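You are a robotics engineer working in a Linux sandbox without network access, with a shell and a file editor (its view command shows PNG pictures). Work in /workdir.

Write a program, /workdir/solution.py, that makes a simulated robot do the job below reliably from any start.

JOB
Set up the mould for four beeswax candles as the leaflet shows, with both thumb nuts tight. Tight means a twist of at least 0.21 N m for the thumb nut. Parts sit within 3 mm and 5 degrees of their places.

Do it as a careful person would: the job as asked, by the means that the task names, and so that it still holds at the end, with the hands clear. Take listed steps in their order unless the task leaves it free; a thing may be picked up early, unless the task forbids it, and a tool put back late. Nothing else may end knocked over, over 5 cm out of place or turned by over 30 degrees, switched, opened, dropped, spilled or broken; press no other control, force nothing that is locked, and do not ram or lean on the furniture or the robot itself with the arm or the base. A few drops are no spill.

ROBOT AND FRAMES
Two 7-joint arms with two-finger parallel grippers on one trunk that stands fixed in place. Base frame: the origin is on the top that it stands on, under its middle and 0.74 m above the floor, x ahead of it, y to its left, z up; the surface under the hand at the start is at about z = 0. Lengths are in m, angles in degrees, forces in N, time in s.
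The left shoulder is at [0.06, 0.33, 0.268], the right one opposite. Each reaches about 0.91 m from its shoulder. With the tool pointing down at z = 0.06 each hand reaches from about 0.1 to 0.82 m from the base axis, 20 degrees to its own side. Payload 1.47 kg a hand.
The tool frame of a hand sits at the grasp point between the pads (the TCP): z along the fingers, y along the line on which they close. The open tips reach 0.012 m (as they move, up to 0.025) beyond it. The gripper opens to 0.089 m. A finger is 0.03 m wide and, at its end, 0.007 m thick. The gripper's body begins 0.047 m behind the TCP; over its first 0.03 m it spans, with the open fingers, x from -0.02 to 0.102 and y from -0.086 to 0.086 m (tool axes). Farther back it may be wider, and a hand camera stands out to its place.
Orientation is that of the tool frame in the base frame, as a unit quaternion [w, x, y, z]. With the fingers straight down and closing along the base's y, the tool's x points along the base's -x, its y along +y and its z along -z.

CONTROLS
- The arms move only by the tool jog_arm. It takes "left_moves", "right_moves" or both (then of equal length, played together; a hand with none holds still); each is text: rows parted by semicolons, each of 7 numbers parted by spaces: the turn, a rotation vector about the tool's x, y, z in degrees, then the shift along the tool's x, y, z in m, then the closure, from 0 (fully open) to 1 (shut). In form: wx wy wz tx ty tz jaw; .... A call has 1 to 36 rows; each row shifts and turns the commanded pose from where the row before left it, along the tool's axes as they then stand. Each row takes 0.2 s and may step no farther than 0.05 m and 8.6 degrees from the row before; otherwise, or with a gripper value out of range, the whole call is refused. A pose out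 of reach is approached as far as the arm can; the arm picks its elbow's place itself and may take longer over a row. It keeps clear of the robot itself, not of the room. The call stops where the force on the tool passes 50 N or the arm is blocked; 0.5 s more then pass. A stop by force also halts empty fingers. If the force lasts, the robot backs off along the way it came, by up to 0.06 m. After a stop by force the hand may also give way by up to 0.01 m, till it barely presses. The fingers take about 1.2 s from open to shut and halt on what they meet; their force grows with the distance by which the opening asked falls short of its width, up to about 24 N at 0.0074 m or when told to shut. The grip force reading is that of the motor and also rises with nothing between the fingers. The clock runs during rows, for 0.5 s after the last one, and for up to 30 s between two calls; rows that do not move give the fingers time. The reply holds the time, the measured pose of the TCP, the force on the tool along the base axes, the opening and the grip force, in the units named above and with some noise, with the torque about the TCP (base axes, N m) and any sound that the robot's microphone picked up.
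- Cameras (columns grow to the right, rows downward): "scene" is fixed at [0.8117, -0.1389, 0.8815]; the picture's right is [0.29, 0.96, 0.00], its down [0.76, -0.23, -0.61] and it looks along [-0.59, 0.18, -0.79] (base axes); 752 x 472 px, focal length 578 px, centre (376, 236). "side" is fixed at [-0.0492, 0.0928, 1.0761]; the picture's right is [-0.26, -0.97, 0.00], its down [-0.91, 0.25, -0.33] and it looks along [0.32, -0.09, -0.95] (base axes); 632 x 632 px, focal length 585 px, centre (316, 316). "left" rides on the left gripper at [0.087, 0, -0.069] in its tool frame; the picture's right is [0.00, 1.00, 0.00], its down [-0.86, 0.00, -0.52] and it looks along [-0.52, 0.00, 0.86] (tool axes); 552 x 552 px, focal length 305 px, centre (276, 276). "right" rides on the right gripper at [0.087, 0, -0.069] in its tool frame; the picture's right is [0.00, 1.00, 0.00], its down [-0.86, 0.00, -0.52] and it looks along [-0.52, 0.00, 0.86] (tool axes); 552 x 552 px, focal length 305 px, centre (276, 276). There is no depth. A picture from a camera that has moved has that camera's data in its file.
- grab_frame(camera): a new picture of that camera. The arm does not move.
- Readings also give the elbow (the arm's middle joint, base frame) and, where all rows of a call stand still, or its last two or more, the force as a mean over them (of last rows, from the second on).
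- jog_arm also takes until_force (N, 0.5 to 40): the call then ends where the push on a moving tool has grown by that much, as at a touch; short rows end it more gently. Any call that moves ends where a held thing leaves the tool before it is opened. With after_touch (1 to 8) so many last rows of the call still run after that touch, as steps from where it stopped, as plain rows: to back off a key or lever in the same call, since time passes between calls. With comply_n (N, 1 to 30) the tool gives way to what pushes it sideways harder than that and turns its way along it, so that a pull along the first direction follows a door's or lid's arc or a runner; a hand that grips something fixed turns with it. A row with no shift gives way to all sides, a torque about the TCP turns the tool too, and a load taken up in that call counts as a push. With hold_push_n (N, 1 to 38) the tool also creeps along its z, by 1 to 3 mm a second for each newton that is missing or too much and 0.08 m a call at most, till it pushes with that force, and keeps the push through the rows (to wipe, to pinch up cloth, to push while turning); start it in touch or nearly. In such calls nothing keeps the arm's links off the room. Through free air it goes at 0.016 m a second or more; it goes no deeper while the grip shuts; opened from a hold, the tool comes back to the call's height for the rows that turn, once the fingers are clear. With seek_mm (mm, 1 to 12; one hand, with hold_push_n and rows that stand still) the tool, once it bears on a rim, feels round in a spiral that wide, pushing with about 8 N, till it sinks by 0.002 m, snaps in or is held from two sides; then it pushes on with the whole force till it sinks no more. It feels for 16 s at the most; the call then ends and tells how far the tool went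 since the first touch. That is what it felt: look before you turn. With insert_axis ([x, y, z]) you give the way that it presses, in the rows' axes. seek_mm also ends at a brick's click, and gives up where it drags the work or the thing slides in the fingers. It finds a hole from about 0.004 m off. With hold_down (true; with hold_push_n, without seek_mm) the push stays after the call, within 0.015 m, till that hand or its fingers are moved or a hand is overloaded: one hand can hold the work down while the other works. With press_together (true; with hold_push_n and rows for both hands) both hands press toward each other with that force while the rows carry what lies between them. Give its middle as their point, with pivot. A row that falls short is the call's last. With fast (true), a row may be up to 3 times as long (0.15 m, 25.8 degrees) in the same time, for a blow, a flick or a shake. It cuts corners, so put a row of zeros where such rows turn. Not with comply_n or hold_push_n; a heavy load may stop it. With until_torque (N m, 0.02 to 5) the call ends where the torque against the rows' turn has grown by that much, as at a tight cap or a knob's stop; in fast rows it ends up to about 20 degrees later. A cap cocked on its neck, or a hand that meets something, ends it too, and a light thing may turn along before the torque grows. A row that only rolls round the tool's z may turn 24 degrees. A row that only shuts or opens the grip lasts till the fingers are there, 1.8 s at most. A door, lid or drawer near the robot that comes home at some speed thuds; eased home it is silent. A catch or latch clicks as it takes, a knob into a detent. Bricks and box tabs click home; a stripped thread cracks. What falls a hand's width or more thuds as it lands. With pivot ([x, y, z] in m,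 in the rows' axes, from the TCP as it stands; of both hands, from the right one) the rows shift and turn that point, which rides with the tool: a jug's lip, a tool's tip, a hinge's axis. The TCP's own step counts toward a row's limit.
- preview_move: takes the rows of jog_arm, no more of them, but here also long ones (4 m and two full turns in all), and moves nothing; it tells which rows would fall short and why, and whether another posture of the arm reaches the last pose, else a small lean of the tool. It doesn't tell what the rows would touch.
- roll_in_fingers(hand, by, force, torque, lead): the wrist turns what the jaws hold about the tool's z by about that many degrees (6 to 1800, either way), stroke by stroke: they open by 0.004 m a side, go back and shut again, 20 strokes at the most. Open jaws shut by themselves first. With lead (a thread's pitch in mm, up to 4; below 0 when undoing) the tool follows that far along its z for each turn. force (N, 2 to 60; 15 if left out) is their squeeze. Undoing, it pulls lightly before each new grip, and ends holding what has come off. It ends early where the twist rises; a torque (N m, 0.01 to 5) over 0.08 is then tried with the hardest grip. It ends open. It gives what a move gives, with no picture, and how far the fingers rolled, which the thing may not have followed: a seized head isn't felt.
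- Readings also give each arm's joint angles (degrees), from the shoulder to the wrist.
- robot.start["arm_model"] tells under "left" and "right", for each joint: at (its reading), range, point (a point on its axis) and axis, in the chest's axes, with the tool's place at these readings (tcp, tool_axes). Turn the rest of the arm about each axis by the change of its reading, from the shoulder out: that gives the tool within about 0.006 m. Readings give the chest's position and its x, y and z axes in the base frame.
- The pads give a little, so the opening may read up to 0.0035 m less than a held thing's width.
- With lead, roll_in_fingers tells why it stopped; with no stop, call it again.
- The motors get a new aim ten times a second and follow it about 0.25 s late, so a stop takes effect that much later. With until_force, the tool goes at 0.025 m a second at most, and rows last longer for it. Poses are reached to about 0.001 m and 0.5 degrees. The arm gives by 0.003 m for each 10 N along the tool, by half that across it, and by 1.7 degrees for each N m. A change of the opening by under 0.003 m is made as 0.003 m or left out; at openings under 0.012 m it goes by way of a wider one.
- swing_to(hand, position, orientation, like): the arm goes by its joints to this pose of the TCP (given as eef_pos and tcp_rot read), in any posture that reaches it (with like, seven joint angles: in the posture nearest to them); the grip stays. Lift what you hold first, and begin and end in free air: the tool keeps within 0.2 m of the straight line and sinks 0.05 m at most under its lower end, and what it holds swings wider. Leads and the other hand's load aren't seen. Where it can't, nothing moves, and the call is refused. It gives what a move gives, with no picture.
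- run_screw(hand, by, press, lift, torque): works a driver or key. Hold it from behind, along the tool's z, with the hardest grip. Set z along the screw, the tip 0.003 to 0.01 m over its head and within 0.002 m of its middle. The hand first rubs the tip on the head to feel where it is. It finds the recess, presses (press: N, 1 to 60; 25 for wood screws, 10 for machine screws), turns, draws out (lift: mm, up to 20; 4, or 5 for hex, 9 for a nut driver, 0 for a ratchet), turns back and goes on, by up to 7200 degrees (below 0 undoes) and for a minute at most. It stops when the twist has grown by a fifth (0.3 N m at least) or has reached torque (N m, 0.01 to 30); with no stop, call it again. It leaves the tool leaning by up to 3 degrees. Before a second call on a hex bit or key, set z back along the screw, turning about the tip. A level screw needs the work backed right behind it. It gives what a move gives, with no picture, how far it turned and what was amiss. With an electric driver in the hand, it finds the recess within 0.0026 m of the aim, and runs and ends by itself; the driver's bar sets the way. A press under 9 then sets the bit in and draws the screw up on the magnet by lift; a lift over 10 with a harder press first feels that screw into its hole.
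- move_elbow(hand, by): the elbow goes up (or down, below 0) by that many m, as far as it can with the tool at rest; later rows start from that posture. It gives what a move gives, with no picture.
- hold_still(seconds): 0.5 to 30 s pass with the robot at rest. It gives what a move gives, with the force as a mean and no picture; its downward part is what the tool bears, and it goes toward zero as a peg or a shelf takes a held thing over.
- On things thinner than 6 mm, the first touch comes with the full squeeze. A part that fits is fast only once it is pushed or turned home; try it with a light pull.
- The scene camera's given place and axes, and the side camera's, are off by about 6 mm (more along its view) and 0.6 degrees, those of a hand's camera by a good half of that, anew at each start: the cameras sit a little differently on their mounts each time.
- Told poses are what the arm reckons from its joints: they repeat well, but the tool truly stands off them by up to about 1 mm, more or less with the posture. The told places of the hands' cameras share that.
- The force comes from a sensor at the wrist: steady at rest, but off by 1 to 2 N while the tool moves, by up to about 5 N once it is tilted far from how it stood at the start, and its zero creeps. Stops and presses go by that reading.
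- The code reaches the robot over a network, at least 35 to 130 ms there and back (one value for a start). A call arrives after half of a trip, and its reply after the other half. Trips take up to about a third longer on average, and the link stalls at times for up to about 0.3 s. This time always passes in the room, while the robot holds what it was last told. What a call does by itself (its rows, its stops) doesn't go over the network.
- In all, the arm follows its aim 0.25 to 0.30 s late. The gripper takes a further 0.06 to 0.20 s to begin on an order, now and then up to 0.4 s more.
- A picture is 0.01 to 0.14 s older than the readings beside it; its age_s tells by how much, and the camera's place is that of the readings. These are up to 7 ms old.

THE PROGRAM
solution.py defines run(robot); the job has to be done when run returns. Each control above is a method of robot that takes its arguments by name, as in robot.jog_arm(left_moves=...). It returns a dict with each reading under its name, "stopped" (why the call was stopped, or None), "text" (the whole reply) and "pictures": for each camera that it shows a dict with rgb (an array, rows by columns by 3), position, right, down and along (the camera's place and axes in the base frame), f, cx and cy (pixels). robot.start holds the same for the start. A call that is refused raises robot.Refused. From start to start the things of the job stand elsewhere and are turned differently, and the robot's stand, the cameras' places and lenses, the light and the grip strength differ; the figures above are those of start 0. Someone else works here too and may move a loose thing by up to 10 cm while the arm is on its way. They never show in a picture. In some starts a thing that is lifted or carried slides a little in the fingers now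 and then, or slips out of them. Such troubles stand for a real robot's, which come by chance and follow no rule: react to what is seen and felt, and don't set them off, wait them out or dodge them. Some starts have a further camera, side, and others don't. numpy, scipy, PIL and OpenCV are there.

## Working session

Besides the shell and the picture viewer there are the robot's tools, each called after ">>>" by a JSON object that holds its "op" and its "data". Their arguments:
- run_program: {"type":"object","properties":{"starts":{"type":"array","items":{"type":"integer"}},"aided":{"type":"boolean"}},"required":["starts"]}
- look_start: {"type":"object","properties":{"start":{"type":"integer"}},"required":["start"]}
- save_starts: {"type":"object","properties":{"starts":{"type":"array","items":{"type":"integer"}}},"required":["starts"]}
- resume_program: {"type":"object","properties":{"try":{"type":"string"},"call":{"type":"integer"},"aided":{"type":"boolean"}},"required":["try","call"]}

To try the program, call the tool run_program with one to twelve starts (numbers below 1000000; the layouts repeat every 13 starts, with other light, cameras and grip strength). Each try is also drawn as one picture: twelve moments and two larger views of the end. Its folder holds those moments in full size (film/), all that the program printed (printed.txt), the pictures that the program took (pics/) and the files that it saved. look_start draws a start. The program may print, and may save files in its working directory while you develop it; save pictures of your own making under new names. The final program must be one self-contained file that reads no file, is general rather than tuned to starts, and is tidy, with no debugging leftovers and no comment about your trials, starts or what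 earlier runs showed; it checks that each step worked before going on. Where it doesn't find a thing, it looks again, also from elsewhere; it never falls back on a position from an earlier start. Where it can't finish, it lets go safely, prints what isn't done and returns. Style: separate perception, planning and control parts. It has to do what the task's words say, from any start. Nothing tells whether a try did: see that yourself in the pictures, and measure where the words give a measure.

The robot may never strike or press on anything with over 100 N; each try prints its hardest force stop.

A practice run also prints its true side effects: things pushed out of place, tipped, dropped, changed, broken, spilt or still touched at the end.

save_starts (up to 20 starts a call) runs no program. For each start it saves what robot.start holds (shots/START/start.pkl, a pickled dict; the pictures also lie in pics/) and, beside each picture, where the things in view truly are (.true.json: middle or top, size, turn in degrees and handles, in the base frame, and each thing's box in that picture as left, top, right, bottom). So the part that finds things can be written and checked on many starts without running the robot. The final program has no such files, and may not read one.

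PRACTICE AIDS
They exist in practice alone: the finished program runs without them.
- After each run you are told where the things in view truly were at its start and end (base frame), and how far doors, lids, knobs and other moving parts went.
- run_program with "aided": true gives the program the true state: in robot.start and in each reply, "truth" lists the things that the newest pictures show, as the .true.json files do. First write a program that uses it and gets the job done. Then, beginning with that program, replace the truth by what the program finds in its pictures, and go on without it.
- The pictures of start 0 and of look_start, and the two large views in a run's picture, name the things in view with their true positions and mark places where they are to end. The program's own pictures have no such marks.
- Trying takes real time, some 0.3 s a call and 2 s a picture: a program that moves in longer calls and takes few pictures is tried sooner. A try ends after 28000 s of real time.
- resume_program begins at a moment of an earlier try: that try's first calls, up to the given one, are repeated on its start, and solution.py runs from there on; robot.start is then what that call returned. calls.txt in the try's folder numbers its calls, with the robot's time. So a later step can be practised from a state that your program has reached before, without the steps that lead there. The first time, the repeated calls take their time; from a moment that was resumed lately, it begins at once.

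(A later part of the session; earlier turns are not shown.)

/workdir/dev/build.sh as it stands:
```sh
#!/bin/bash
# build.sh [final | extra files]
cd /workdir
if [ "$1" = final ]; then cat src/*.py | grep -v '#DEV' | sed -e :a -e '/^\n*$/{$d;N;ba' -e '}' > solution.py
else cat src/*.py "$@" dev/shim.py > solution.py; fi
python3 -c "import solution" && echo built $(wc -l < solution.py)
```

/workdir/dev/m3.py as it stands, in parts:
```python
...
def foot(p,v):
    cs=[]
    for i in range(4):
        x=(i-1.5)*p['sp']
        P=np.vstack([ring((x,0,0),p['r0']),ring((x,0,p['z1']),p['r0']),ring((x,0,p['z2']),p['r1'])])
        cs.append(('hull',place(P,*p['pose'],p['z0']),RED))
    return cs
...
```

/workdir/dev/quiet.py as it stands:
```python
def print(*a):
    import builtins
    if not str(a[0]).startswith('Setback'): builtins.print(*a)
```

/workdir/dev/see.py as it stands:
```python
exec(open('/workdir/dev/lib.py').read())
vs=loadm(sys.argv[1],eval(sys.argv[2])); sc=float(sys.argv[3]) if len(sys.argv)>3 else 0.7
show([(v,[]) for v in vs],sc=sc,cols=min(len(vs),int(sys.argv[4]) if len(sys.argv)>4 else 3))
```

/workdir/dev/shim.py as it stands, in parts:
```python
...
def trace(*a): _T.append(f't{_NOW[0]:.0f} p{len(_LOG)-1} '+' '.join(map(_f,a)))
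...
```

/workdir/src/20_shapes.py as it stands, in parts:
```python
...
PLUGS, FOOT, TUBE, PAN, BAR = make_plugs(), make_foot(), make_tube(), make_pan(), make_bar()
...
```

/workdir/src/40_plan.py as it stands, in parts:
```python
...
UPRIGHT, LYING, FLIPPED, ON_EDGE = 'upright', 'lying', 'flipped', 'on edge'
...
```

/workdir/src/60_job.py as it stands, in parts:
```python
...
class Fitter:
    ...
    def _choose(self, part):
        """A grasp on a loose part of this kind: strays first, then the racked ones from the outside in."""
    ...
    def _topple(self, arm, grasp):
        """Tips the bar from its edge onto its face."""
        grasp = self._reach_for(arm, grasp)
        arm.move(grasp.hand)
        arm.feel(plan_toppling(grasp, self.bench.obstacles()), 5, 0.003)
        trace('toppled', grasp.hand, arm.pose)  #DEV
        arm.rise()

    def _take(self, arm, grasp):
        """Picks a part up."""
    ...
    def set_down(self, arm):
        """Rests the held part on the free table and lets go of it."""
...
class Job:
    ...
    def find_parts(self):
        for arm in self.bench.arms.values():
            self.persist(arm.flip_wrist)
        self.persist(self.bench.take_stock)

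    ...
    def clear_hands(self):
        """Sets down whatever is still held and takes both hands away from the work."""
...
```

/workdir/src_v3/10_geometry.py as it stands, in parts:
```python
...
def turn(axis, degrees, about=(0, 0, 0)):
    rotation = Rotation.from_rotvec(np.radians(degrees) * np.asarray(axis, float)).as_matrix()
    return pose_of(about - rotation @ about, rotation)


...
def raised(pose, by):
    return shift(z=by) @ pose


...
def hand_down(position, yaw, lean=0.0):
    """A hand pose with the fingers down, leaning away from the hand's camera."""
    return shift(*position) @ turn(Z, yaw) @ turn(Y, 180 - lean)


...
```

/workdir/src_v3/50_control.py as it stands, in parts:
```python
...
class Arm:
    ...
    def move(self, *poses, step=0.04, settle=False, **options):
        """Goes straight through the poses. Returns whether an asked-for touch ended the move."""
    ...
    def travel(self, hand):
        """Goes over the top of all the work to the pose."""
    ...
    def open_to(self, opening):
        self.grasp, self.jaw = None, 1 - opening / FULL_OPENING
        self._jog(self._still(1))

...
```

```bash
cd /workdir && grep -l "blocked" runs/*/trace.txt | tr '\n' ' '; grep -h "closer wick" runs/046_start44/trace.txt | cut -c1-120; cat > dev/f.py <<'E'
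def experiment(j,robot):
    j.find_parts(); b=j.bench; f=j.fitter; rng=np.random.default_rng(int(b.foot[0,3]*1e6)); done=0
    for n in range(10):
        for _ in range(6):
            try:
                g=f._choose(BAR); arm=b.arms[g.side]
                if g.attitude==ON_EDGE: f._topple(arm,g); done+=1; continue
                f._take(arm,g); break
            except Setback as s:
                trace('SETBACK',s)
                if s.lost_at is not None: b.last_seen=s.lost_at
        if n==9 or done>=3: break
        spot=(0.45,0.40); yaw=-90
        try:
            hand=hand_down((*spot,0.2),yaw); arm.travel(hand); r=rng.uniform(30,75); z=rng.uniform(0.09,0.15)
            roll=max((r,-r),key=lambda r:(hand@turn(X,r))[0,2])
            p=hand_down((*spot,z),yaw)@turn(X,roll)
            arm.move(hand@turn(X,roll),p); trace('drop',round(r),round(z,2))
            arm.open_to(0.05); arm.move(raised(arm.aim,0.01)@turn(X,-roll*0.6)); arm.move(hand)
        except Setback as s: trace('SETBACK',s); arm.grasp and arm.open_to(0.04)
        b.last_seen=np.array([*spot,0.01])
    if arm.grasp: f.set_down(arm)
    j.clear_hands()
E
dev/build.sh dev/quiet.py dev/f.py
```

```text
runs/046_start44/trace.txt runs/046_start47/trace.txt t131 p20 closer wick bar [0.45 0.4  0.01]  bar:upr[438 403   5]t2e1.20h0.9  bar:on [453 424  19]t4e0.77h0.8
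t187 p25 closer wick bar [0.45 0.4  0.01]  bar:upr[481 401   5]t0e1.18h0.9
t243 p30 closer wick bar [0.45 0.4  0.01]  bar:on [467 400   6]t1e1.16h0.9
t284 p35 closer wick bar [0.47 0.4  0.01]  bar:upr[452 401   5]t1e1.20h1.0  bar:on [436 346 113]t5e0.71h0.9
built 2006
```

>>> {"op": "run_program", "data": {"starts": [44,47]}}

```text
start 44: the program ran to its end; ended at 619 s after 273 calls; force stops 0; side effects: none; picture: runs/047_start44/film.png
truly, at the start (base frame, m): mould foot middle [0.204, 0.029, 0.063], turned -91.0 degrees; mould tube middle [0.208, -0.18, 0.048], turned -90.0 degrees; wick pin middle [0.358, -0.156, 0.065], turned -90.0 degrees; mould tube middle [0.208, -0.28, 0.048], turned -90.0 degrees; wick pin middle [0.358, -0.206, 0.065], turned -90.0 degrees; mould tube middle [0.288, -0.18, 0.048], turned -90.0 degrees; wick pin middle [0.357, -0.255, 0.065], turned -90.0 degrees; mould tube middle [0.288, -0.28, 0.048], turned -90.0 degrees; wick pin middle [0.358, -0.306, 0.065], turned -90.0 degrees; pouring pan middle [0.328, 0.326, 0.025], turned -91.0 degrees; wick bar middle [0.256, 0.327, 0.021], turned -91.0 degrees; thumb nut middle [0.197, 0.377, 0.015], turned -91.0 degrees; thumb nut middle [0.196, 0.277, 0.015], turned -91.0 degrees; mould pan board middle [0.268, 0.326, 0.008], turned -91.0 degrees; mould leaflet middle [0.589, 0.037, 0.133], turned -92.0 degrees; mould tube board middle [0.273, -0.23, 0.027], turned -90.0 degrees
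truly, at the end (base frame, m): mould foot middle [0.204, 0.029, 0.063], turned -91.0 degrees; mould tube middle [0.208, -0.18, 0.048], turned -90.0 degrees; wick pin middle [0.358, -0.156, 0.065], turned -90.0 degrees; mould tube middle [0.208, -0.28, 0.048], turned -90.0 degrees; wick pin middle [0.358, -0.206, 0.065], turned -90.0 degrees; mould tube middle [0.288, -0.18, 0.048], turned -90.0 degrees; wick pin middle [0.357, -0.255, 0.065], turned -90.0 degrees; mould tube middle [0.288, -0.28, 0.048], turned -90.0 degrees; wick pin middle [0.358, -0.306, 0.065], turned -90.0 degrees; pouring pan middle [0.328, 0.326, 0.025], turned -91.0 degrees; wick bar middle [0.338, 0.028, 0.005], turned -92.0 degrees; thumb nut middle [0.197, 0.377, 0.015], turned -91.0 degrees; thumb nut middle [0.196, 0.277, 0.015], turned -91.0 degrees; yellow t-shirt middle [0.287, -0.485, 0.033], its own corners (two of the hem, then the upper outer ends) [[0.29, -0.551, 0.002], [0.292, -0.495, 0.001], [0.385, -0.457, 0.001], [0.209, -0.542, 0.006]], the middle of its top edge [0.293, -0.403, 0.002], 20% lying open; mould pan board middle [0.268, 0.326, 0.008], turned -91.0 degrees; mould tube board middle [0.273, -0.23, 0.027], turned -90.0 degrees
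end t 619.1

start 47: the program ran to its end; ended at 1135 s after 463 calls; force stops 0; side effects: none; picture: runs/047_start47/film.png
truly, at the start (base frame, m): mould foot middle [0.217, 0.024, 0.063], turned -89.0 degrees; mould tube middle [0.208, -0.18, 0.048], turned -90.0 degrees; wick pin middle [0.358, -0.156, 0.065], turned -90.0 degrees; mould tube middle [0.208, -0.28, 0.048], turned -90.0 degrees; wick pin middle [0.358, -0.206, 0.065], turned -90.0 degrees; mould tube middle [0.288, -0.18, 0.048], turned -90.0 degrees; wick pin middle [0.357, -0.255, 0.065], turned -90.0 degrees; mould tube middle [0.288, -0.28, 0.048], turned -90.0 degrees; wick pin middle [0.357, -0.306, 0.065], turned -90.0 degrees; pouring pan middle [0.34, 0.318, 0.025], turned -89.0 degrees; wick bar middle [0.268, 0.317, 0.021], turned -89.0 degrees; thumb nut middle [0.208, 0.367, 0.015], turned -89.0 degrees; thumb nut middle [0.209, 0.267, 0.015], turned -89.0 degrees; mould pan board middle [0.28, 0.318, 0.008], turned -89.0 degrees; mould tube board middle [0.273, -0.23, 0.027], turned -90.0 degrees; mould leaflet middle [0.582, -0.058, 0.133], turned -82.0 degrees
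truly, at the end (base frame, m): mould foot middle [0.217, 0.024, 0.063], turned -89.0 degrees; mould tube middle [0.208, -0.18, 0.048], turned -90.0 degrees; wick pin middle [0.358, -0.156, 0.065], turned -90.0 degrees; mould tube middle [0.208, -0.28, 0.048], turned -90.0 degrees; wick pin middle [0.358, -0.206, 0.065], turned -90.0 degrees; mould tube middle [0.288, -0.18, 0.048], turned -90.0 degrees; wick pin middle [0.357, -0.255, 0.065], turned -90.0 degrees; mould tube middle [0.288, -0.28, 0.048], turned -90.0 degrees; wick pin middle [0.357, -0.306, 0.065], turned -90.0 degrees; pouring pan middle [0.34, 0.318, 0.025], turned -89.0 degrees; wick bar middle [0.352, 0.025, 0.005], turned -89.0 degrees; thumb nut middle [0.207, 0.366, 0.015], turned -89.0 degrees; thumb nut middle [0.208, 0.266, 0.015], turned -89.0 degrees; yellow t-shirt middle [0.287, -0.485, 0.033], its own corners (two of the hem, then the upper outer ends) [[0.29, -0.551, 0.002], [0.292, -0.495, 0.001], [0.385, -0.457, 0.001], [0.209, -0.543, 0.006]], the middle of its top edge [0.293, -0.403, 0.002], 20% lying open; mould pan board middle [0.28, 0.317, 0.008], turned -89.0 degrees; mould tube board middle [0.273, -0.23, 0.027], turned -90.0 degrees
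end t 1135.4
```

```bash
cd /workdir; for r in 046_start44 047_start44 047_start47; do echo "== $r"; grep " plan \|toppled\|SETBACK.*\(bar\|finger\)" runs/$r/trace.txt | sed 's/toppled.*/TOPPLED/; s/ \[left.*//; s/ p[0-9]* plan *bar//' | tr -s ' ' | tr '\n' '|'; echo; done
```

```text
== 046_start44
t73:uprR[257 327 21]t0e1.07h1.0|t131:upr[438 403 5]t2e1.20h0.9|t187:upr[481 401 5]t0e1.18h0.9|t243:on [467 400 6]t1e1.16h0.9|t268 p32 TOPPLED|t284:upr[452 401 5]t1e1.20h1.0|
== 047_start44
t73:uprR[257 327 21]t0e1.08h1.0|t119:upr[448 401 5]t1e1.19h0.9|t171:upr[449 400 6]t1e1.16h1.0|t222:upr[449 401 5]t2e1.22h0.9|t272:on [442 401 5]t1e1.12h1.0|t298 p37 TOPPLED|t314:on [438 401 5]t0e1.15h1.0|t341 p42 TOPPLED|t357:upr[453 401 5]t0e1.19h1.0|t409:on [461 400 6]t1e1.15h1.0|t435 p52 TOPPLED|t451:on [450 400 5]t0e1.11h1.0|t477 p57 TOPPLED|t494:on [448 399 5]t0e1.12h1.0|t519 p62 TOPPLED|t536:on [442 400 6]t0e1.13h1.0|t561 p67 TOPPLED|t578:upr[458 399 6]t1e1.18h1.0|
== 047_start47
t73:uprR[269 316 21]t0e1.12h1.0|t120:upr[443 401 5]t0e1.28h1.0|t171:upr[405 400 5]t1e1.33h0.9|t194 p26 SETBACK the fingers met something above the wick bar|t210:upr[405 400 5]t1e1.32h0.9|t229 p30 SETBACK the fingers met something above the wick bar|t246:upr[405 400 5]t1e1.31h0.9|t272 p34 SETBACK the fingers met something above the wick bar|t285:upr[406 400 5]t1e1.32h0.9|t310 p38 SETBACK the fingers met something above the wick bar|t324:upr[406 400 5]t1e1.33h0.9|t347 p42 SETBACK the fingers met something above the wick bar|t363:upr[406 400 5]t1e1.31h0.9|t387 p46 SETBACK the fingers met something above the wick bar|t411:upr[405 400 5]t1e1.31h0.9|t434 p50 SETBACK the fingers met something above the wick bar|t450:upr[405 400 5]t1e1.31h0.9|t473 p54 SETBACK the fingers met something above the wick bar|t490:upr[406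 400 5]t1e1.31h0.9|t513 p58 SETBACK the fingers met something above the wick bar|t529:upr[406 400 5]t1e1.32h0.9|t552 p62 SETBACK the fingers met something above the wick bar|t568:upr[405 400 5]t1e1.32h0.9|t589 p66 SETBACK the fingers met something above the wick bar|t606:upr[405 400 5]t1e1.32h0.9|t628 p70 SETBACK the fingers met something above the wick bar|t652:upr[405 400 5]t1e1.32h0.9|t676 p74 SETBACK the fingers met something above the wick bar|t689:upr[406 400 5]t1e1.33h0.9|t711 p78 SETBACK the fingers met something above the wick bar|t727:upr[405 400 5]t1e1.32h0.9|t752 p82 SETBACK the fingers met something above the wick bar|t765:upr[405 400 5]t1e1.31h0.9|t791 p86 SETBACK the fingers met something above the wick bar|t804:upr[405 400 5]t1e1.32h0.9|t825 p90 SETBACK the fingers met something above the wick bar|t842:upr[405 400 5]t0e1.31h0.9|t894:upr[470 338 5]t0e1.27h1.0|t944:upr[478 398 5]t1e1.27h1.0|t994:upr[471 400 5]t0e1.27h1.0|t1044:upr[439 400 5]t0e1.28h1.0|t1093:upr[438 401 5]t0e1.30h1.0|
```

```bash
cd /workdir && grep -B2 "toppled" runs/047_start44/trace.txt | cut -c1-140 | grep -v "^--"; grep " plan " runs/047_start47/trace.txt | sed -n 3,20p | sed 's/.*\[left/[/' | tr '\n' ' '; python3 dev/see.py 047_start44 "[37,42,57]" 0.8 3
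```

```text
t292 p36 see <1.5 -0.2 3.5|-1.4 -0.9 -0.0> 1.35 0.99 1.35
t295 p37 see <0.2 0.0 -0.2|0.2 0.1 -0.0> 1.33 0.98 1.31
t298 p37 toppled <441.8 342.0 40.7|-126.7 -127.6 -1.9> <424.9 341.5 43.4|-127.0 -127.4 -1.8>
t335 p41 see <1.6 0.3 3.6|0.2 -1.2 -0.0> 1.35 0.96 1.35
t338 p42 see <0.6 -0.1 -0.5|-0.2 0.4 0.0> 1.32 0.94 1.3
t341 p42 toppled <437.0 372.3 41.0|-128.1 -125.2 -0.7> <460.9 371.9 42.2|-128.1 -125.3 -0.9>
t428 p51 see <1.2 0.4 3.5|0.4 -1.3 -0.1> 1.35 0.98 1.35
t431 p52 see <0.7 -0.0 -1.2|-0.1 0.8 -0.0> 1.33 0.98 1.31
t435 p52 toppled <462.9 341.5 40.6|-124.8 -127.7 0.6> <439.1 340.8 43.7|-124.8 -128.0 0.2>
t472 p56 see <1.4 0.0 4.1|-0.6 -1.0 -0.0> 1.35 0.99 1.35
t474 p57 see <-0.1 0.1 -0.8|0.1 0.3 -0.0> 1.32 0.98 1.3
t477 p57 toppled <450.1 340.4 41.0|-126.2 -127.6 -1.2> <437.6 340.8 43.6|-125.9 -127.7 -1.6>
t514 p61 see <1.2 -0.8 4.0|-3.3 -1.5 -0.1> 1.35 0.96 1.35
t516 p62 see <1.2 0.4 -1.2|0.7 0.9 0.0> 1.32 0.95 1.32
t519 p62 toppled <446.6 371.2 41.0|127.3 125.6 3.3> <433.7 372.0 42.8|127.6 125.4 3.8>
t555 p66 see <1.3 -0.1 3.4|0.4 -0.9 -0.0> 1.35 0.99 1.35
t558 p67 see <0.9 -0.0 -0.8|-0.2 0.7 -0.0> 1.33 0.97 1.31
t561 p67 toppled <440.6 342.0 41.0|-129.3 -124.4 -0.2> <464.7 340.5 42.4|-129.2 -124.5 -0.2>
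[ 0.018 0.001 0 180 0 0 False] [ 0.018 0.001 0 180 12 0 False] [ 0.018 0.001 0 0 0 0 False] [ 0.018 0.001 0 0 12 0 False] [ 0.018 0.002 -0.03 180 0 0 False] [ 0.018 0.002 0.03 180 0 0 False] [ 0.018 0.002 0 180 -15 0 False] [ 0.018 0.002 -0.06 180 0 0 False] [ 0.018 0.002 0.06 180 0 0 False] [ 0.018 0.002 -0.03 180 -15 0 False] [ 0.018 0.002 -0.03 180 15 0 False] [ 0.018 0.002 0.03 180 -15 0 False] [ 0.018 0.002 -0.03 0 0 0 False] [ 0.018 0.002 0.03 180 15 0 False] [ 0.018 0.002 0.03 0 0 0 False] [ 0.018 0.002 0 0 -15 0 False] [ 0.018 0.002 -0.085 180 0 0 False] [ 0.018 0.002 0.085 180 0 0 False] 
```

View /workdir/v/a.png

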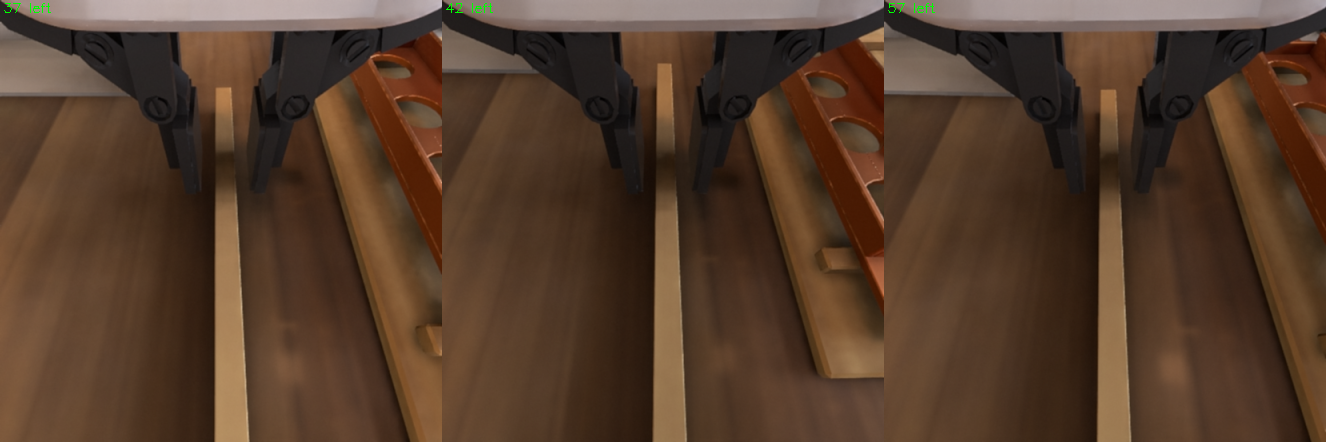

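```bash
cd /workdir; ls; ls src dev; wc -l src/*.py; cat dev/build.sh
```

```text
dev
pics
runs
shots
solution.py
src
src_v1
src_v2
src_v3
start0
v
dev:
base.py
base2.py
base3.py
build.sh
cal.pkl
chaos.py
ck.py
d1.py
edit.py
ev.py
f.py
k1.py
k2.py
k3.py
k4.py
k5.py
k6.py
k7.py
k8.py
kin.py
last.sh
lib.py
m1.py
m2.py
m3.py
m4.py
m5.py
m6.py
meas.py
mk.sh
model.py
mont.py
nutlib.py
p1.py
p10.py
p2.py
p3.py
p4.py
p5.py
p6.py
p7.py
p8.py
p9.py
pinfit.py
q1.py
q2.py
q3.py
q4.py
q5.py
q6.py
q7.py
q8.py
quiet.py
scan2.py
scan_test.py
see.py
shim.py
state.py
strays.py
t.sh
t1.py
t10.py
t11.py
t12.py
t13.py
t14.py
t15.py
t16.py
t17.py
t18.py
t19.py
t2.py
t3.py
t4.py
t5.py
t6.py
t7.py
t8.py
t9.py
t_cover.py
t_pan.py
t_rack.py
t_strays.py
tagm.py
x.py
x1.py
x2.py

src:
10_geometry.py
20_shapes.py
30_vision.py
35_find.py
40_plan.py
50_control.py
60_job.py
   98 src/10_geometry.py
  226 src/20_shapes.py
  209 src/30_vision.py
  306 src/35_find.py
  277 src/40_plan.py
  194 src/50_control.py
  606 src/60_job.py
 1916 total
#!/bin/bash
# build.sh [final | extra files]
cd /workdir
if [ "$1" = final ]; then cat src/*.py | grep -v '#DEV' | sed -e :a -e '/^\n*$/{$d;N;ba' -e '}' > solution.py
else cat src/*.py "$@" dev/shim.py > solution.py; fi
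python3 -c "import solution" && echo built $(wc -l < solution.py)
```

```bash
cd /workdir; cat src/60_job.py
```

```text
# ======================================================================================
# Control: looking round and keeping track of the work
# ======================================================================================
# Hand yaw, height, and offsets along the tool's x and y, of the views that calibrate a camera.
FOOT_VIEWS = ((-90, 0.22, 0, 0), (-20, 0.26, 0, 0.04), (50, 0.19, 0.02, -0.02), (-135, 0.19, -0.03, 0),
              (180, 0.2, 0.04, 0.03))
LOOKOUTS = ((0.35, 0.01), (0.3, 0.25), (0.3, -0.25), (0.19, 0.01), (0.46, 0.4), (0.46, -0.4))
PART_COUNTS = {TUBE: 4, PAN: 1, NUT: 2, BAR: 1, PIN: 4}


class Bench:
    """The two arms, and what they know of the foot, the parts built onto it, the loose parts and the fixtures."""

    def __init__(self, robot):
        self.arms = {side: Arm(robot, side) for side in MIRROR}
        self.foot, self.built, self.loose, self.fixtures = None, [], [], []
        self.last_seen = np.array([0.3, 0, 0])
        self.chance = np.random.default_rng(0)

    def other(self, arm):
        return self.arms['left' if arm.side == 'right' else 'right']

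    def park(self, arm):
        arm.travel(hand_down((0.3, 0.38 * arm.mirror, 0.3), -90 * arm.mirror))

    def make_way_for(self, arm):
        other = self.other(arm)
        if other.aim[1, 3] * other.mirror < 0.27:
            self.park(other)

    def mould(self, filled=None):
        """The foot with the parts in these places, or with all that is built on it."""
        places = self.built if filled is None else filled
        return assembly([(FOOT, 0, 0), (PLUGS, 0, 0)] + [(place.part, place.x, place.z) for place in places])

    def obstacles(self, but=None):
        loose = [(thing.part, thing.pose) for thing in self.loose if thing is not but]
        return loose + self.fixtures + [(self.mould(), self.foot), (STUD_PAIR, self.foot)]

    def views_from(self, arm, poses):
        """Pictures from these poses of the empty hand; one that is out of reach is left out."""
        self.make_way_for(arm)
        arm.rise()
        if arm.jaw:
            arm.open_to(FULL_OPENING)
        views = []
        for pose in poses:
            try:
                arm.travel(pose)
                views.append(arm.look())
            except OutOfReach as reason:
                trace('NO VIEW', pose, reason)  #DEV
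                if not views and pose is poses[-1]:
                    raise
        return views

    def views_over(self, arm, spot, height, yaws):
        return self.views_from(arm, [hand_down((*spot[:2], height), yaw * arm.mirror) for yaw in yaws])

    def views_round(self, spot, height):
        """Pictures from three sides, taken as near to the spot as the nearer hand swings freely."""
        arm = self.arms['left' if spot[1] >= 0 else 'right']
        over = arm.kinematics.swing_point(shift(np.clip(spot[0], 0.19, 0.4), np.clip(spot[1], -0.45, 0.45), height))
        outward = arm.kinematics.bearing(over) + 180
        return self.views_from(arm, [hand_down(over[:3, 3], outward + yaw) for yaw in (-90, 0, 90)])

    def take_stock(self):
        """Calibrates both hands' cameras, and finds the foot, the racked parts and the leaflet."""
        views, things = [], []
        for side in ('left', 'right'):
            arm = self.arms[side]
            self.park(self.other(arm))
            views += self._sight_foot(arm)
            rack = (0.29, 0.28 * arm.mirror)
            views += self.views_over(arm, rack, 0.3, (180, -90))
            things += find_things(RACKED, views[-2:], rack, (0.2, 0.24))
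        self.loose = []
        for thing in sorted(things, key=lambda thing: -thing.certainty):
            if thing.certainty >= 1 and self.missing(thing.part) and self._is_news(thing):
                self.loose.append(thing)
        self.fixtures = [(HOLDERS[thing.part], thing.pose) for thing in self.loose if thing.part in HOLDERS]
        leaflet = find_leaflet(views)
        if leaflet is not None:
            self.fixtures.append((LEAFLET_STAND, leaflet))
        trace('stock', leaflet, *[f'{t.part.name[-4:]}{(t.pose[:2, 3] / MM).round().astype(int)}{t.certainty:.1f}' for t in self.loose])  #DEV

    def _sight_foot(self, arm):
        """Finds the bare foot and calibrates the hand's camera on its plugs; returns the views."""
        for x, y, yaw in ((0.24, 0, -90), (0.26, 0, 180), (0.33, 0.05, -135), (0.3, -0.03, -90)):
            foot = find_bare_foot(self.views_over(arm, (x, y * arm.mirror), 0.26, [yaw]), (0.27, 0), (0.2, 0.22))
            if foot is None:
                continue
            views = self.views_from(arm, [
                hand_down((*foot[:2, 3], height), yaw * arm.mirror) @ shift(ahead, aside * arm.mirror)
                for yaw, height, ahead, aside in FOOT_VIEWS])
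            foot = calibrate(arm.camera, foot, views)
            trace('foot', arm.side, foot, [round(agreement(PLUGS, foot, [view]), 2) for view in views])  #DEV
            if min(agreement(PLUGS, foot, [view]) for view in views) > 0.6:
                self.foot = foot
                return views
            arm.camera.mount = CAMERA_MOUNT
        raise Setback('the mould foot was not found')

    def sight_mould(self, views, doubtful=()):
        """Finds where the mould stands now. Any one of the doubtful places may be other than it is thought to be."""
        variants = [self.built] + [set(self.built) ^ {place} for place in doubtful]
        foot = find_mould([self.mould(filled) for filled in variants], self.foot, views)
        if foot is None:
            raise Setback('the mould is not where it was')
        self.foot = foot

    def review(self, arm, places):
        """Looks where the mould stands now, and which of these places are filled."""
        views = self.views_over(arm, carried(self.foot, 0.03 * Y), 0.24, (180, -90))
        self.sight_mould(views, places)
        filled = [place for place in places if is_seated(place, self.foot, views)]
        self.built = [place for place in self.built if place not in places] + filled

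    def look_for(self, part, everywhere):
        """Looks for parts of this kind that are not accounted for, first round where one was seen last."""
        last, examined = self.last_seen[:2], []
        if self.missing(part) and self.last_seen[2] < 0.05:
            self._look_closer(part, self.last_seen)
        spots = [np.clip(last, (0.24, -0.4), (0.4, 0.4))]
        for spot in spots + everywhere * sorted(LOOKOUTS, key=lambda spot: np.linalg.norm(spot - last)):
            if self.missing(part):
                self._search(part, spot + self.chance.uniform(-0.015, 0.015, 2), examined)

    def missing(self, part):
        """How many parts of this kind are not accounted for."""
        return max(0, PART_COUNTS[part] - sum(known.part is part for known in self.built + self.loose))

    def _known(self, part):
        return ([thing.pose for thing in self.loose if thing.part is part]
                + [place.pose(self.foot) for place in self.built if place.part is part])

    def _is_news(self, thing):
        """Whether the thing is neither a known part nor inside anything else."""
        core = np.vstack([thing.middle, carried(thing.pose, thing.part.patches) if thing.part is TUBE else thing.middle])
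        return (all(np.linalg.norm(carried(pose, thing.part.middle) - thing.middle) > 0.015 for pose in self._known(thing.part))
                and nearest(core, self.obstacles()) > 0.002 and thing.middle[2] > 0.001)

    def _unknown(self, part, views, spot, span):
        """Whatever looks like such a part within a span of the spot, leaving out the known ones."""
        for pose in self._known(part):
            views = [view.without(part, pose) for view in views]
        return find_things(ASTRAY[part], views, spot, (span, span))

    def _check_neighbours(self, thing, views):
        """Finds anew the known parts beside the thing that it may have pushed aside."""
        for other in list(self.loose):
            held_fast = other.rest.racked and other.part in HOLDERS
            if (not held_fast and nearest(thing.middle[None], [(other.part, other.pose)]) < 0.05
                    and Thing(other.rest, other.pose, views, 0.003).certainty < 0.8):
                self.loose.remove(other)
                found = self._unknown(other.part, views, other.middle, 0.1)
                self.loose += [seen for seen in found[:1] if seen.certainty >= 1]
                trace('PUSHED', describe(other), *[describe(seen) for seen in found[:1]])  #DEV

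    def _strays(self, part, spot, height, span):
        """All that may be an unknown part of this kind within a span of the spot, as seen from that height."""
        views = self.views_round(spot, height)
        things = [thing for thing in self._unknown(part, views, spot, span) if thing.certainty > 0.65]
        for thing in things[:2]:
            self._check_neighbours(thing, views)
        trace('search' if span > 0.1 else 'closer', part.name, spot, *[describe(thing) + '?' * (not self._is_news(thing)) for thing in things[:2]])  #DEV
        return [thing for thing in things if self._is_news(thing)]

    def _search(self, part, spot, examined):
        """Looks round the spot, then closer at whatever may be such a part and has not been examined yet."""
        for guess in self._strays(part, spot, 0.27, 0.2)[:self.missing(part) + 1]:
            fresh = all(np.linalg.norm(guess.middle - middle) > 0.01 for middle in examined)
            if self.missing(part) and fresh and self._is_news(guess):
                examined.append(guess.middle)
                self._look_closer(part, guess.middle)

    def _look_closer(self, part, middle):
        """Looks at a spot from close by, and takes note of the part if it proves to be there."""
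        things = self._strays(part, middle, max(0.19, middle[2] + 0.12), 0.065)
        self.loose += [thing for thing in things[:1] if thing.certainty >= 1]


# ======================================================================================
# Control: taking parts and seating them
# ======================================================================================
ENTRY_FORCE = {TUBE: 5, PAN: 2, NUT: 3, BAR: 2, PIN: 3}
SEAT_FORCE = 4
# How far over its guide a part is looked at. A pin's point has to show well apart from its hole.
LOOKING_GAP = {TUBE: 0.011, PAN: 0.011, NUT: 0.011, BAR: 0.011, PIN: 0.03}
# Where a part is offered till it goes in: mm along and across the foot from its place, and degrees of yaw.
OFFERS = ((0, 0, 0), (0, 0, 0), (0, 1, 0), (0, -1, 0), (1, 0, 0), (-1, 0, 0), (0, 0, 0.4), (0, 0, -0.4))


class Fitter:
    """Takes loose parts and puts them onto the mould."""

    def __init__(self, bench):
        self.bench, self.failed_grasps = bench, []

    def holder(self):
        return next((arm for arm in self.bench.arms.values() if arm.grasp), None)

    def install(self, place):
        """Fills the place. A part that is not upright is first set the right way up."""
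        lead = self.bench.last_seen
        for _ in range(12):
            arm = self.holder()
            if arm is None:
                grasp = self._choose(place.part)
                (self._topple if grasp.attitude == ON_EDGE else self._take)(self.bench.arms[grasp.side], grasp)
            elif not arm.grasp.can_seat:
                self.set_down(arm)
            else:
                self._seat(arm, place)
                self.bench.last_seen = lead
                return
        raise Setback(f'the {place.part.name} could not be turned upright')

    def _choose(self, part):
        """A grasp on a loose part of this kind: strays first, then the racked ones from the outside in."""
        bench = self.bench
        arms = {side: arm.kinematics for side, arm in bench.arms.items()}

        def order(thing):
            return thing.rest.racked, -min(arm.radius(thing.pose) for arm in arms.values())

        for attempt in range(5):
            bench.look_for(part, everywhere=attempt > 1)
            for thing in sorted((thing for thing in bench.loose if thing.part is part), key=order):
                grasp = plan_grasp(thing, arms, bench.obstacles(but=thing), self.failed_grasps)
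                trace('plan', describe(thing), grasp and (grasp.side, grasp.grip.width, grasp.grip.tips, grasp.grip.along, round(grasp.yaw), grasp.lean, grasp.offset, grasp.rights))  #DEV
                if grasp:
                    return grasp
            self.failed_grasps, bench.loose = [], [thing for thing in bench.loose if thing.part is not part]
        raise Unfinished(f'no {part.name} was found where the fingers can take it')

    def _reach_for(self, arm, grasp):
        """Brings the open fingers round the part; returns the grasp on the part as it is seen from there."""
        bench, thing = self.bench, grasp.thing
        bench.make_way_for(arm)
        self.failed_grasps.append(grasp.hand)
        arm.rise()
        arm.open_to(grasp.grip.opening)
        arm.travel(raised(grasp.hand, 0.04))
        bench.loose = [other for other in bench.loose if np.linalg.norm(other.middle - thing.middle) > 0.001]
        bench.last_seen = thing.middle
        views = [arm.look()]
        grasp = self._sight(grasp, views)
        arm.move(raised(grasp.hand, 0.03))
        if arm.feel(grasp.hand, 5, 0.005):
            if arm.aim[2, 3] > grasp.hand[2, 3] + 0.005:
                raise Setback(f'the fingers met something above the {thing.part.name}')
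            arm.move(raised(arm.aim, 0.001))
        return self._sight(grasp, views + [arm.look()])

    def _topple(self, arm, grasp):
        """Tips the bar from its edge onto its face."""
        grasp = self._reach_for(arm, grasp)
        arm.move(grasp.hand)
        arm.feel(plan_toppling(grasp, self.bench.obstacles()), 5, 0.003)
        trace('toppled', grasp.hand, arm.pose)  #DEV
        arm.rise()

    def _take(self, arm, grasp):
        """Picks a part up."""
        grasp = self._reach_for(arm, grasp)
        hand, thing = arm.pose, grasp.thing
        arm.shut()
        trace('took', thing.part.name, arm.side, arm.pose, round(arm.opening / MM, 1), arm._reading('grip_force'))  #DEV
        if not -min(0.004, 0.8 * grasp.grip.width) < arm.opening - grasp.grip.width < 0.004:
            arm.open_to(grasp.grip.opening)
            raise Setback(f'the fingers missed the {thing.part.name}')
        arm.grasp, arm.held = grasp, inverse(hand) @ thing.pose
        if grasp.can_seat:
            arm.held = between_pads(thing.part, arm.held, grasp.pads)
        if not thing.rest.racked:
            way = plan_way_out(arm.aim, carried(thing.pose, thing.part.skin()), self.bench.obstacles())
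            trace('way out', way[1][:3, 3] - arm.aim[:3, 3])  #DEV
            arm.move(*way, step=0.01)
        arm.rise()
        self.failed_grasps = []

    @staticmethod
    def _sight(grasp, views):
        """The grasp on the part as the hand's own camera shows it."""
        rest = grasp.thing.rest
        seen = Thing(rest, grasp.thing.pose, views, 0.006, 5)
        trace('see', inverse(grasp.thing.pose) @ seen.pose, round(seen.edges, 2), round(seen.hue, 2), round(agreement(rest.looks, seen.pose, views[-1:]), 2))  #DEV
        if agreement(rest.looks, seen.pose, views[-1:]) < 0.8 * rest.edges:
            raise Setback(f'the {rest.part.name} is no longer where it was')
        return grasp.on(seen)

    def set_down(self, arm):
        """Rests the held part on the free table and lets go of it."""
        bench, grasp = self.bench, arm.grasp
        hand = plan_setting_down(grasp, arm.held, bench.foot, bench.obstacles())
        bench.make_way_for(arm)
        arm.travel(raised(hand, 0.035))
        touched = arm.feel(raised(hand, -0.012), 3, 0.005)
        trace('set down', touched, inverse(hand) @ arm.pose, arm.pose)  #DEV
        arm.move(raised(arm.aim, 0.0005))
        arm.open_to(min(grasp.grip.width + 0.014, FULL_OPENING))
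        arm.rise()
        bench.last_seen = carried(hand @ arm.held, grasp.part.middle)

    def _check_hold(self, arm, view):
        grasp = arm.grasp
        held, score = find_in_hand(grasp.part, arm.held, grasp.pads, view)
        trace('hold', inverse(arm.held) @ held, round(score, 2))  #DEV
        if score < 0.55:
            self.set_down(arm)
            raise Setback(f'the {grasp.part.name} has shifted too far in the fingers')
        arm.held = held

    def _seating_hand(self, arm, place, offer=OFFERS[0]):
        yaw = heading(self.bench.foot)
        if arm.grasp.attitude == LYING:
            yaw += 150
        else:
            yaw += -90 if place.part is NUT else 0 if arm.side == 'left' else 180
        seat = place.pose(self.bench.foot) @ shift(*np.array(offer[:2]) * MM) @ turn(Z, offer[2])
        return plan_seating(place.part, arm.held, seat, yaw)

    def _hover(self, arm, place):
        """Checks the hold and the mould from over the free table, then brings the part over its place."""
        bench = self.bench
        bench.make_way_for(arm)
        aside = bench.foot[:3, 1] * (0.06 if place.part is NUT else 0.11)
        over = raised(arm.above_all(self._seating_hand(arm, place)), 0.005)
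        arm.travel(arm.kinematics.swing_point(shift(*aside) @ over))
        view = arm.look()
        self._check_hold(arm, view)
        bench.sight_mould([view.without(place.part, view.hand @ arm.held)])
        arm.travel(raised(self._seating_hand(arm, place), place.entry - place.z + LOOKING_GAP[place.part]))

    def _check_part(self, arm, place):
        """Checks the hold, and what guides the part too where that leaves enough of it in sight."""
        bench, view = self.bench, arm.look()
        self._check_hold(arm, view.without(PIN_HOLE, place.pose(bench.foot)) if place.part is PIN else view)
        if place.part is not TUBE:
            guide = assembly([(BAR, 0, NUT_TOP)]) if place.part is PIN else bench.mould()
            foot, score = fit_level(guide, bench.foot, [view.without(place.part, view.hand @ arm.held)], 0.002)
            trace('mould', inverse(bench.foot) @ foot, round(score, 2))  #DEV
            bench.foot = foot if score > 0.6 else bench.foot

    def _line_up(self, arm, place, offer):
        """Brings the part square over its place, just short of what guides it; returns the hand's pose for the seat."""
        drop = place.entry - place.z
        for _ in range(3):
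            self._check_part(arm, place)
            hand = self._seating_hand(arm, place, offer)
            if level_distance(hand, arm.aim) < 0.002 and np.linalg.norm(rotation_from(hand, arm.aim)) < 1:
                break
            arm.move(raised(hand, drop + LOOKING_GAP[place.part]), step=0.01, settle=True)
        arm.move(raised(hand, drop + 0.007), step=0.01)
        arm.allow_for_lag()
        arm.move(raised(hand, drop + 0.003))
        trace('lined up', inverse(hand @ arm.held) @ arm.pose @ arm.held)  #DEV
        return hand

    def _enter(self, arm, place, offer):
        """Offers the part to what guides it; returns the hand's pose for the seat if it went in."""
        hand, drop = self._line_up(arm, place, offer), place.entry - place.z
        blocked = arm.feel(raised(hand, drop - 0.006), ENTRY_FORCE[place.part], 0.002)
        trace('entry', blocked, inverse(hand @ arm.held) @ arm.pose @ arm.held @ shift(z=-drop))  #DEV
        if blocked and place.part is NUT:
            arm.seek_hole(6, 0.003)
            hand = at_height(arm.aim, hand[2, 3])
        if arm.aim[2, 3] < hand[2, 3] + drop - 0.004:
            return hand
        if place.part is PIN:
            arm.held = held_at_height(arm.pose, arm.held, arm.camera, place.entry)
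        return None

    def _lower(self, arm, place, hand):
        """Lowers the part that has entered; returns whether it came down to its seat, or near enough to slide home."""
        for _ in range(3):
            touched = arm.feel(raised(hand, -0.003), SEAT_FORCE, 0.005)
            short = (arm.pose @ arm.held)[2, 3] - place.z
            trace('down', touched, round(short / MM, 1), arm._reading('contact_force'))  #DEV
            if short < (0.008 if place.part in (NUT, PIN) else 0.002):
                return True
        return place.part is PIN and short < 0.018

    def _seat(self, arm, place):
        """Brings the held part to its place, lets go of it there and looks whether it sits."""
        self._hover(arm, place)
        for offer in OFFERS:
            hand = self._enter(arm, place, offer)
            if hand is not None and self._lower(arm, place, hand):
                break
            arm.move(raised(arm.aim, place.entry + LOOKING_GAP[place.part] - (arm.aim @ arm.held)[2, 3]), step=0.02, settle=True)
        else:
            raise Setback(f'the {place.part.name} did not go in')
        arm.open_to(arm.grasp.grip.width + (0.008 if place.part is NUT else 0.014))
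        arm.move(raised(arm.aim, 0.06), settle=True)
        if not is_seated(place, self.bench.foot, [arm.look()]):
            raise Setback(f'the {place.part.name} is not seen at its place', arm.aim[:3, 3])
        self.bench.built.append(place)


# ======================================================================================
# Control: screwing the thumb nuts down
# ======================================================================================
# The job's measure of tight is 0.21 N m. The pads ride over a nut's corners not far above it.
WANTED_TWIST, LEAST_TWIST = 0.27, 0.225
NUT_WIDTH, NUT_OPENING = 0.027, 0.034


class Tightener:
    """Turns the thumb nuts with the left hand, whose finger tips pass just over the pan's end walls."""

    def __init__(self, bench):
        self.bench, self.arm = bench, bench.arms['left']
        self.wall_heights = {}

    def _over(self, nut, tips, opening):
        """The hand's pose on the nut's axis, closing along the foot, with its finger tips at that height."""
        foot = self.bench.foot
        return hand_down(carried(foot, (nut.x, 0, tips + finger_reach(opening))), heading(foot) + 90)

    def _go_to(self, nut):
        self.bench.make_way_for(self.arm)
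        self.arm.rise()
        self.arm.open_to(NUT_OPENING)
        self.arm.travel(self._over(nut, STUD_TOP + 0.01, NUT_OPENING))

    def _touch_down(self, nut, opening, highest, lowest):
        """The height at which fingers that far apart meet something beside the stud."""
        arm = self.arm
        arm.move(self._over(nut, STUD_TOP, opening), step=0.02)
        arm.open_to(opening)
        if not arm.feel(self._over(nut, highest + 0.003, opening), 8, 0.005):
            if arm.feel(self._over(nut, lowest - 0.003, opening), 2, 0.002):
                height = arm.pose[2, 3] - finger_reach(arm.opening)
                arm.move(self._over(nut, max(height + 0.008, 0.121), opening), step=0.01)
                return height
        raise Setback('the pan or a thumb nut was not felt where it should be')

    def _grip(self, nut):
        """Shuts the fingers on the nut; returns the hand's pose."""
        start = self._over(nut, self.wall_heights[nut] + 0.0026, NUT_WIDTH)
        self.arm.move(start, step=0.01)
        self.arm.shut()
        if abs(self.arm.opening - NUT_WIDTH) > 0.004:
            self.arm.open_to(NUT_OPENING)
            raise Setback('the fingers missed a thumb nut')
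        return start

    def _return_to(self, start):
        """Lets go of the nut and turns the hand back, clear of the pan's side walls."""
        turned = wrapped(hand_yaw(start) - hand_yaw(self.arm.aim) - 90) + 90
        self.arm.open_to(NUT_OPENING)
        self.arm.move(raised(start, 0.01) @ turn(Z, turned))
        self.arm.roll(-turned)

    def run_down(self, nut):
        """Screws the nut down till it is just short of the pan."""
        self._go_to(nut)
        self.wall_heights[nut] = self._touch_down(nut, 0.033, END_WALL_TOP, END_WALL_TOP)
        top = 0.123
        for _ in range(6):
            top = self._touch_down(nut, 0.016, min(top, 0.123), NUT_TOP)
            degrees = min((top - self.wall_heights[nut] - NUT_TOP + END_WALL_TOP) / NUT_PITCH * 360, 1620)
            trace('nut', round(self.wall_heights[nut] / MM, 2), round(top / MM, 2), round(degrees))  #DEV
            nut.z = top - NUT_TOP + PAN_TOP
            if degrees < 150:
                return
            self.arm.open_to(NUT_OPENING)
            strokes = int(degrees / 180 + 0.999)
            for _ in range(strokes):
                start = self._grip(nut)
                resisted = self.arm.roll(degrees / strokes, until_torque=0.15)
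                self._return_to(start)
                if resisted:
                    break
        raise Setback('a thumb nut does not run down its thread')

    def tighten(self, nut, step):
        """Turns the nut on till it resists with the wanted twist, or with the most that the pads can give."""
        self._go_to(nut)
        zero = self.arm.resting_twist()
        for _ in range(6):
            start, twists, turned, firm = self._grip(nut), [0.0], 0, False
            while turned < 165 and not firm:
                step = 3.5 if twists[-1] > 0.1 else step
                self.arm.roll(step)
                turned += step
                twists.append(self.arm.twist - zero)
                steady = np.convolve(twists, (0.5, 0.5), 'valid')
                firm = steady[-1] > WANTED_TWIST or steady.max() > max(LEAST_TWIST, steady[-1] + 0.08)
            trace('tighten', firm, turned, round(zero, 3), ' '.join(f'{100 * twist:.0f}' for twist in twists))  #DEV
            self._return_to(start)
            if firm:
                nut.z = PAN_TOP
                return
        raise Setback('a thumb nut does not get tight')


# ======================================================================================
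# The job
# ======================================================================================
TRIES = 14


class Job:
    def __init__(self, robot):
        self.bench = Bench(robot)
        self.fitter, self.tightener = Fitter(self.bench), Tightener(self.bench)
        self.tubes = [Place(TUBE, x, FOOT_TOP, PLUG_TOP) for x in CELLS]
        self.pan = [Place(PAN, 0, TUBE_TOP, STUD_TOP)]
        self.nuts = [Place(NUT, x, THREAD_START, STUD_TOP) for x in STUDS]
        self.bar = [Place(BAR, 0, NUT_TOP, STUD_TOP)]
        self.pins = [Place(PIN, x, BAR_TOP - PIN_SHAFT, BAR_TOP) for x in CELLS[::-1]]
        self.steps = [('find the parts', self.find_parts),
                      ('stand the tubes on the plugs', lambda: self.fill(self.tubes)),
                      ('lay the pouring pan on', lambda: self.fill(self.pan)),
                      ('put the thumb nuts on', lambda: self.fill(self.nuts)),
                      ('tighten the thumb nuts', self.screw_down),
                      ('lay the wick bar on', lambda: self.fill(self.bar)),
                      ('hang the wick pins in', lambda: self.fill(self.pins)),
                      ('check the mould', self.check)]

    def persist(self, step, after_setback=None):
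        """Does the step, trying again after each setback."""
        for count in range(TRIES):
            try:
                if count and after_setback:
                    after_setback()
                return step()
            except Setback as setback:
                print(f'Setback: {setback}.')
                trace('SETBACK', setback)  #DEV
                reason = setback
                if setback.lost_at is not None:
                    self.bench.last_seen = setback.lost_at
        raise Unfinished(reason)

    def find_parts(self):
        for arm in self.bench.arms.values():
            self.persist(arm.flip_wrist)
        self.persist(self.bench.take_stock)

    def review(self, places):
        if not self.fitter.holder():
            bench = self.bench
            bench.review(min(bench.arms.values(), key=lambda arm: abs(arm.aim[1, 3])), places)

    def fill(self, places):
        def empty():
            return [place for place in places if place not in self.bench.built]

        def fill_next():
            checkpoint(self)  #DEV
            for place in empty()[:1]:
                self.fitter.install(place)

        for _ in range(2 * len(places) + 2):
            if not empty():
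                return
            self.persist(fill_next, lambda: self.review(places))
        raise Unfinished(f'the {places[0].part.name} does not stay at its place')

    def screw_down(self):
        def look_again():
            self.bench.review(self.tightener.arm, [])

        checkpoint(self)  #DEV
        self.persist(look_again)
        for nut in self.nuts[::-1]:
            self.persist(lambda: self.tightener.run_down(nut), look_again)
        checkpoint(self)  #DEV
        for step in (15, 3.5):
            for nut in self.nuts:
                self.persist(lambda: self.tightener.tighten(nut, step), look_again)

    def check(self):
        self.persist(lambda: self.review(self.pins))
        self.fill(self.pins)

    def clear_hands(self):
        """Sets down whatever is still held and takes both hands away from the work."""
        for arm in self.bench.arms.values():
            try:
                if arm.grasp:
                    self.persist(lambda: arm.grasp and self.fitter.set_down(arm))
                self.persist(lambda: self.bench.park(arm))
            except Unfinished as reason:
                print(f'The {arm.side} hand could not be taken clear: {reason}.')

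    def do(self):
        try:
            while self.steps:
                self.steps[0][1]()
                self.steps.pop(0)
            print('The mould is set up.')
        except Exception as reason:
            trace('ENDED', __import__('traceback').format_exc())  #DEV
            print(f'Stopped: {reason}. Not done: {", ".join(name for name, _ in self.steps)}.')
        self.clear_hands()


def run(robot):
    Job(robot).do()
```

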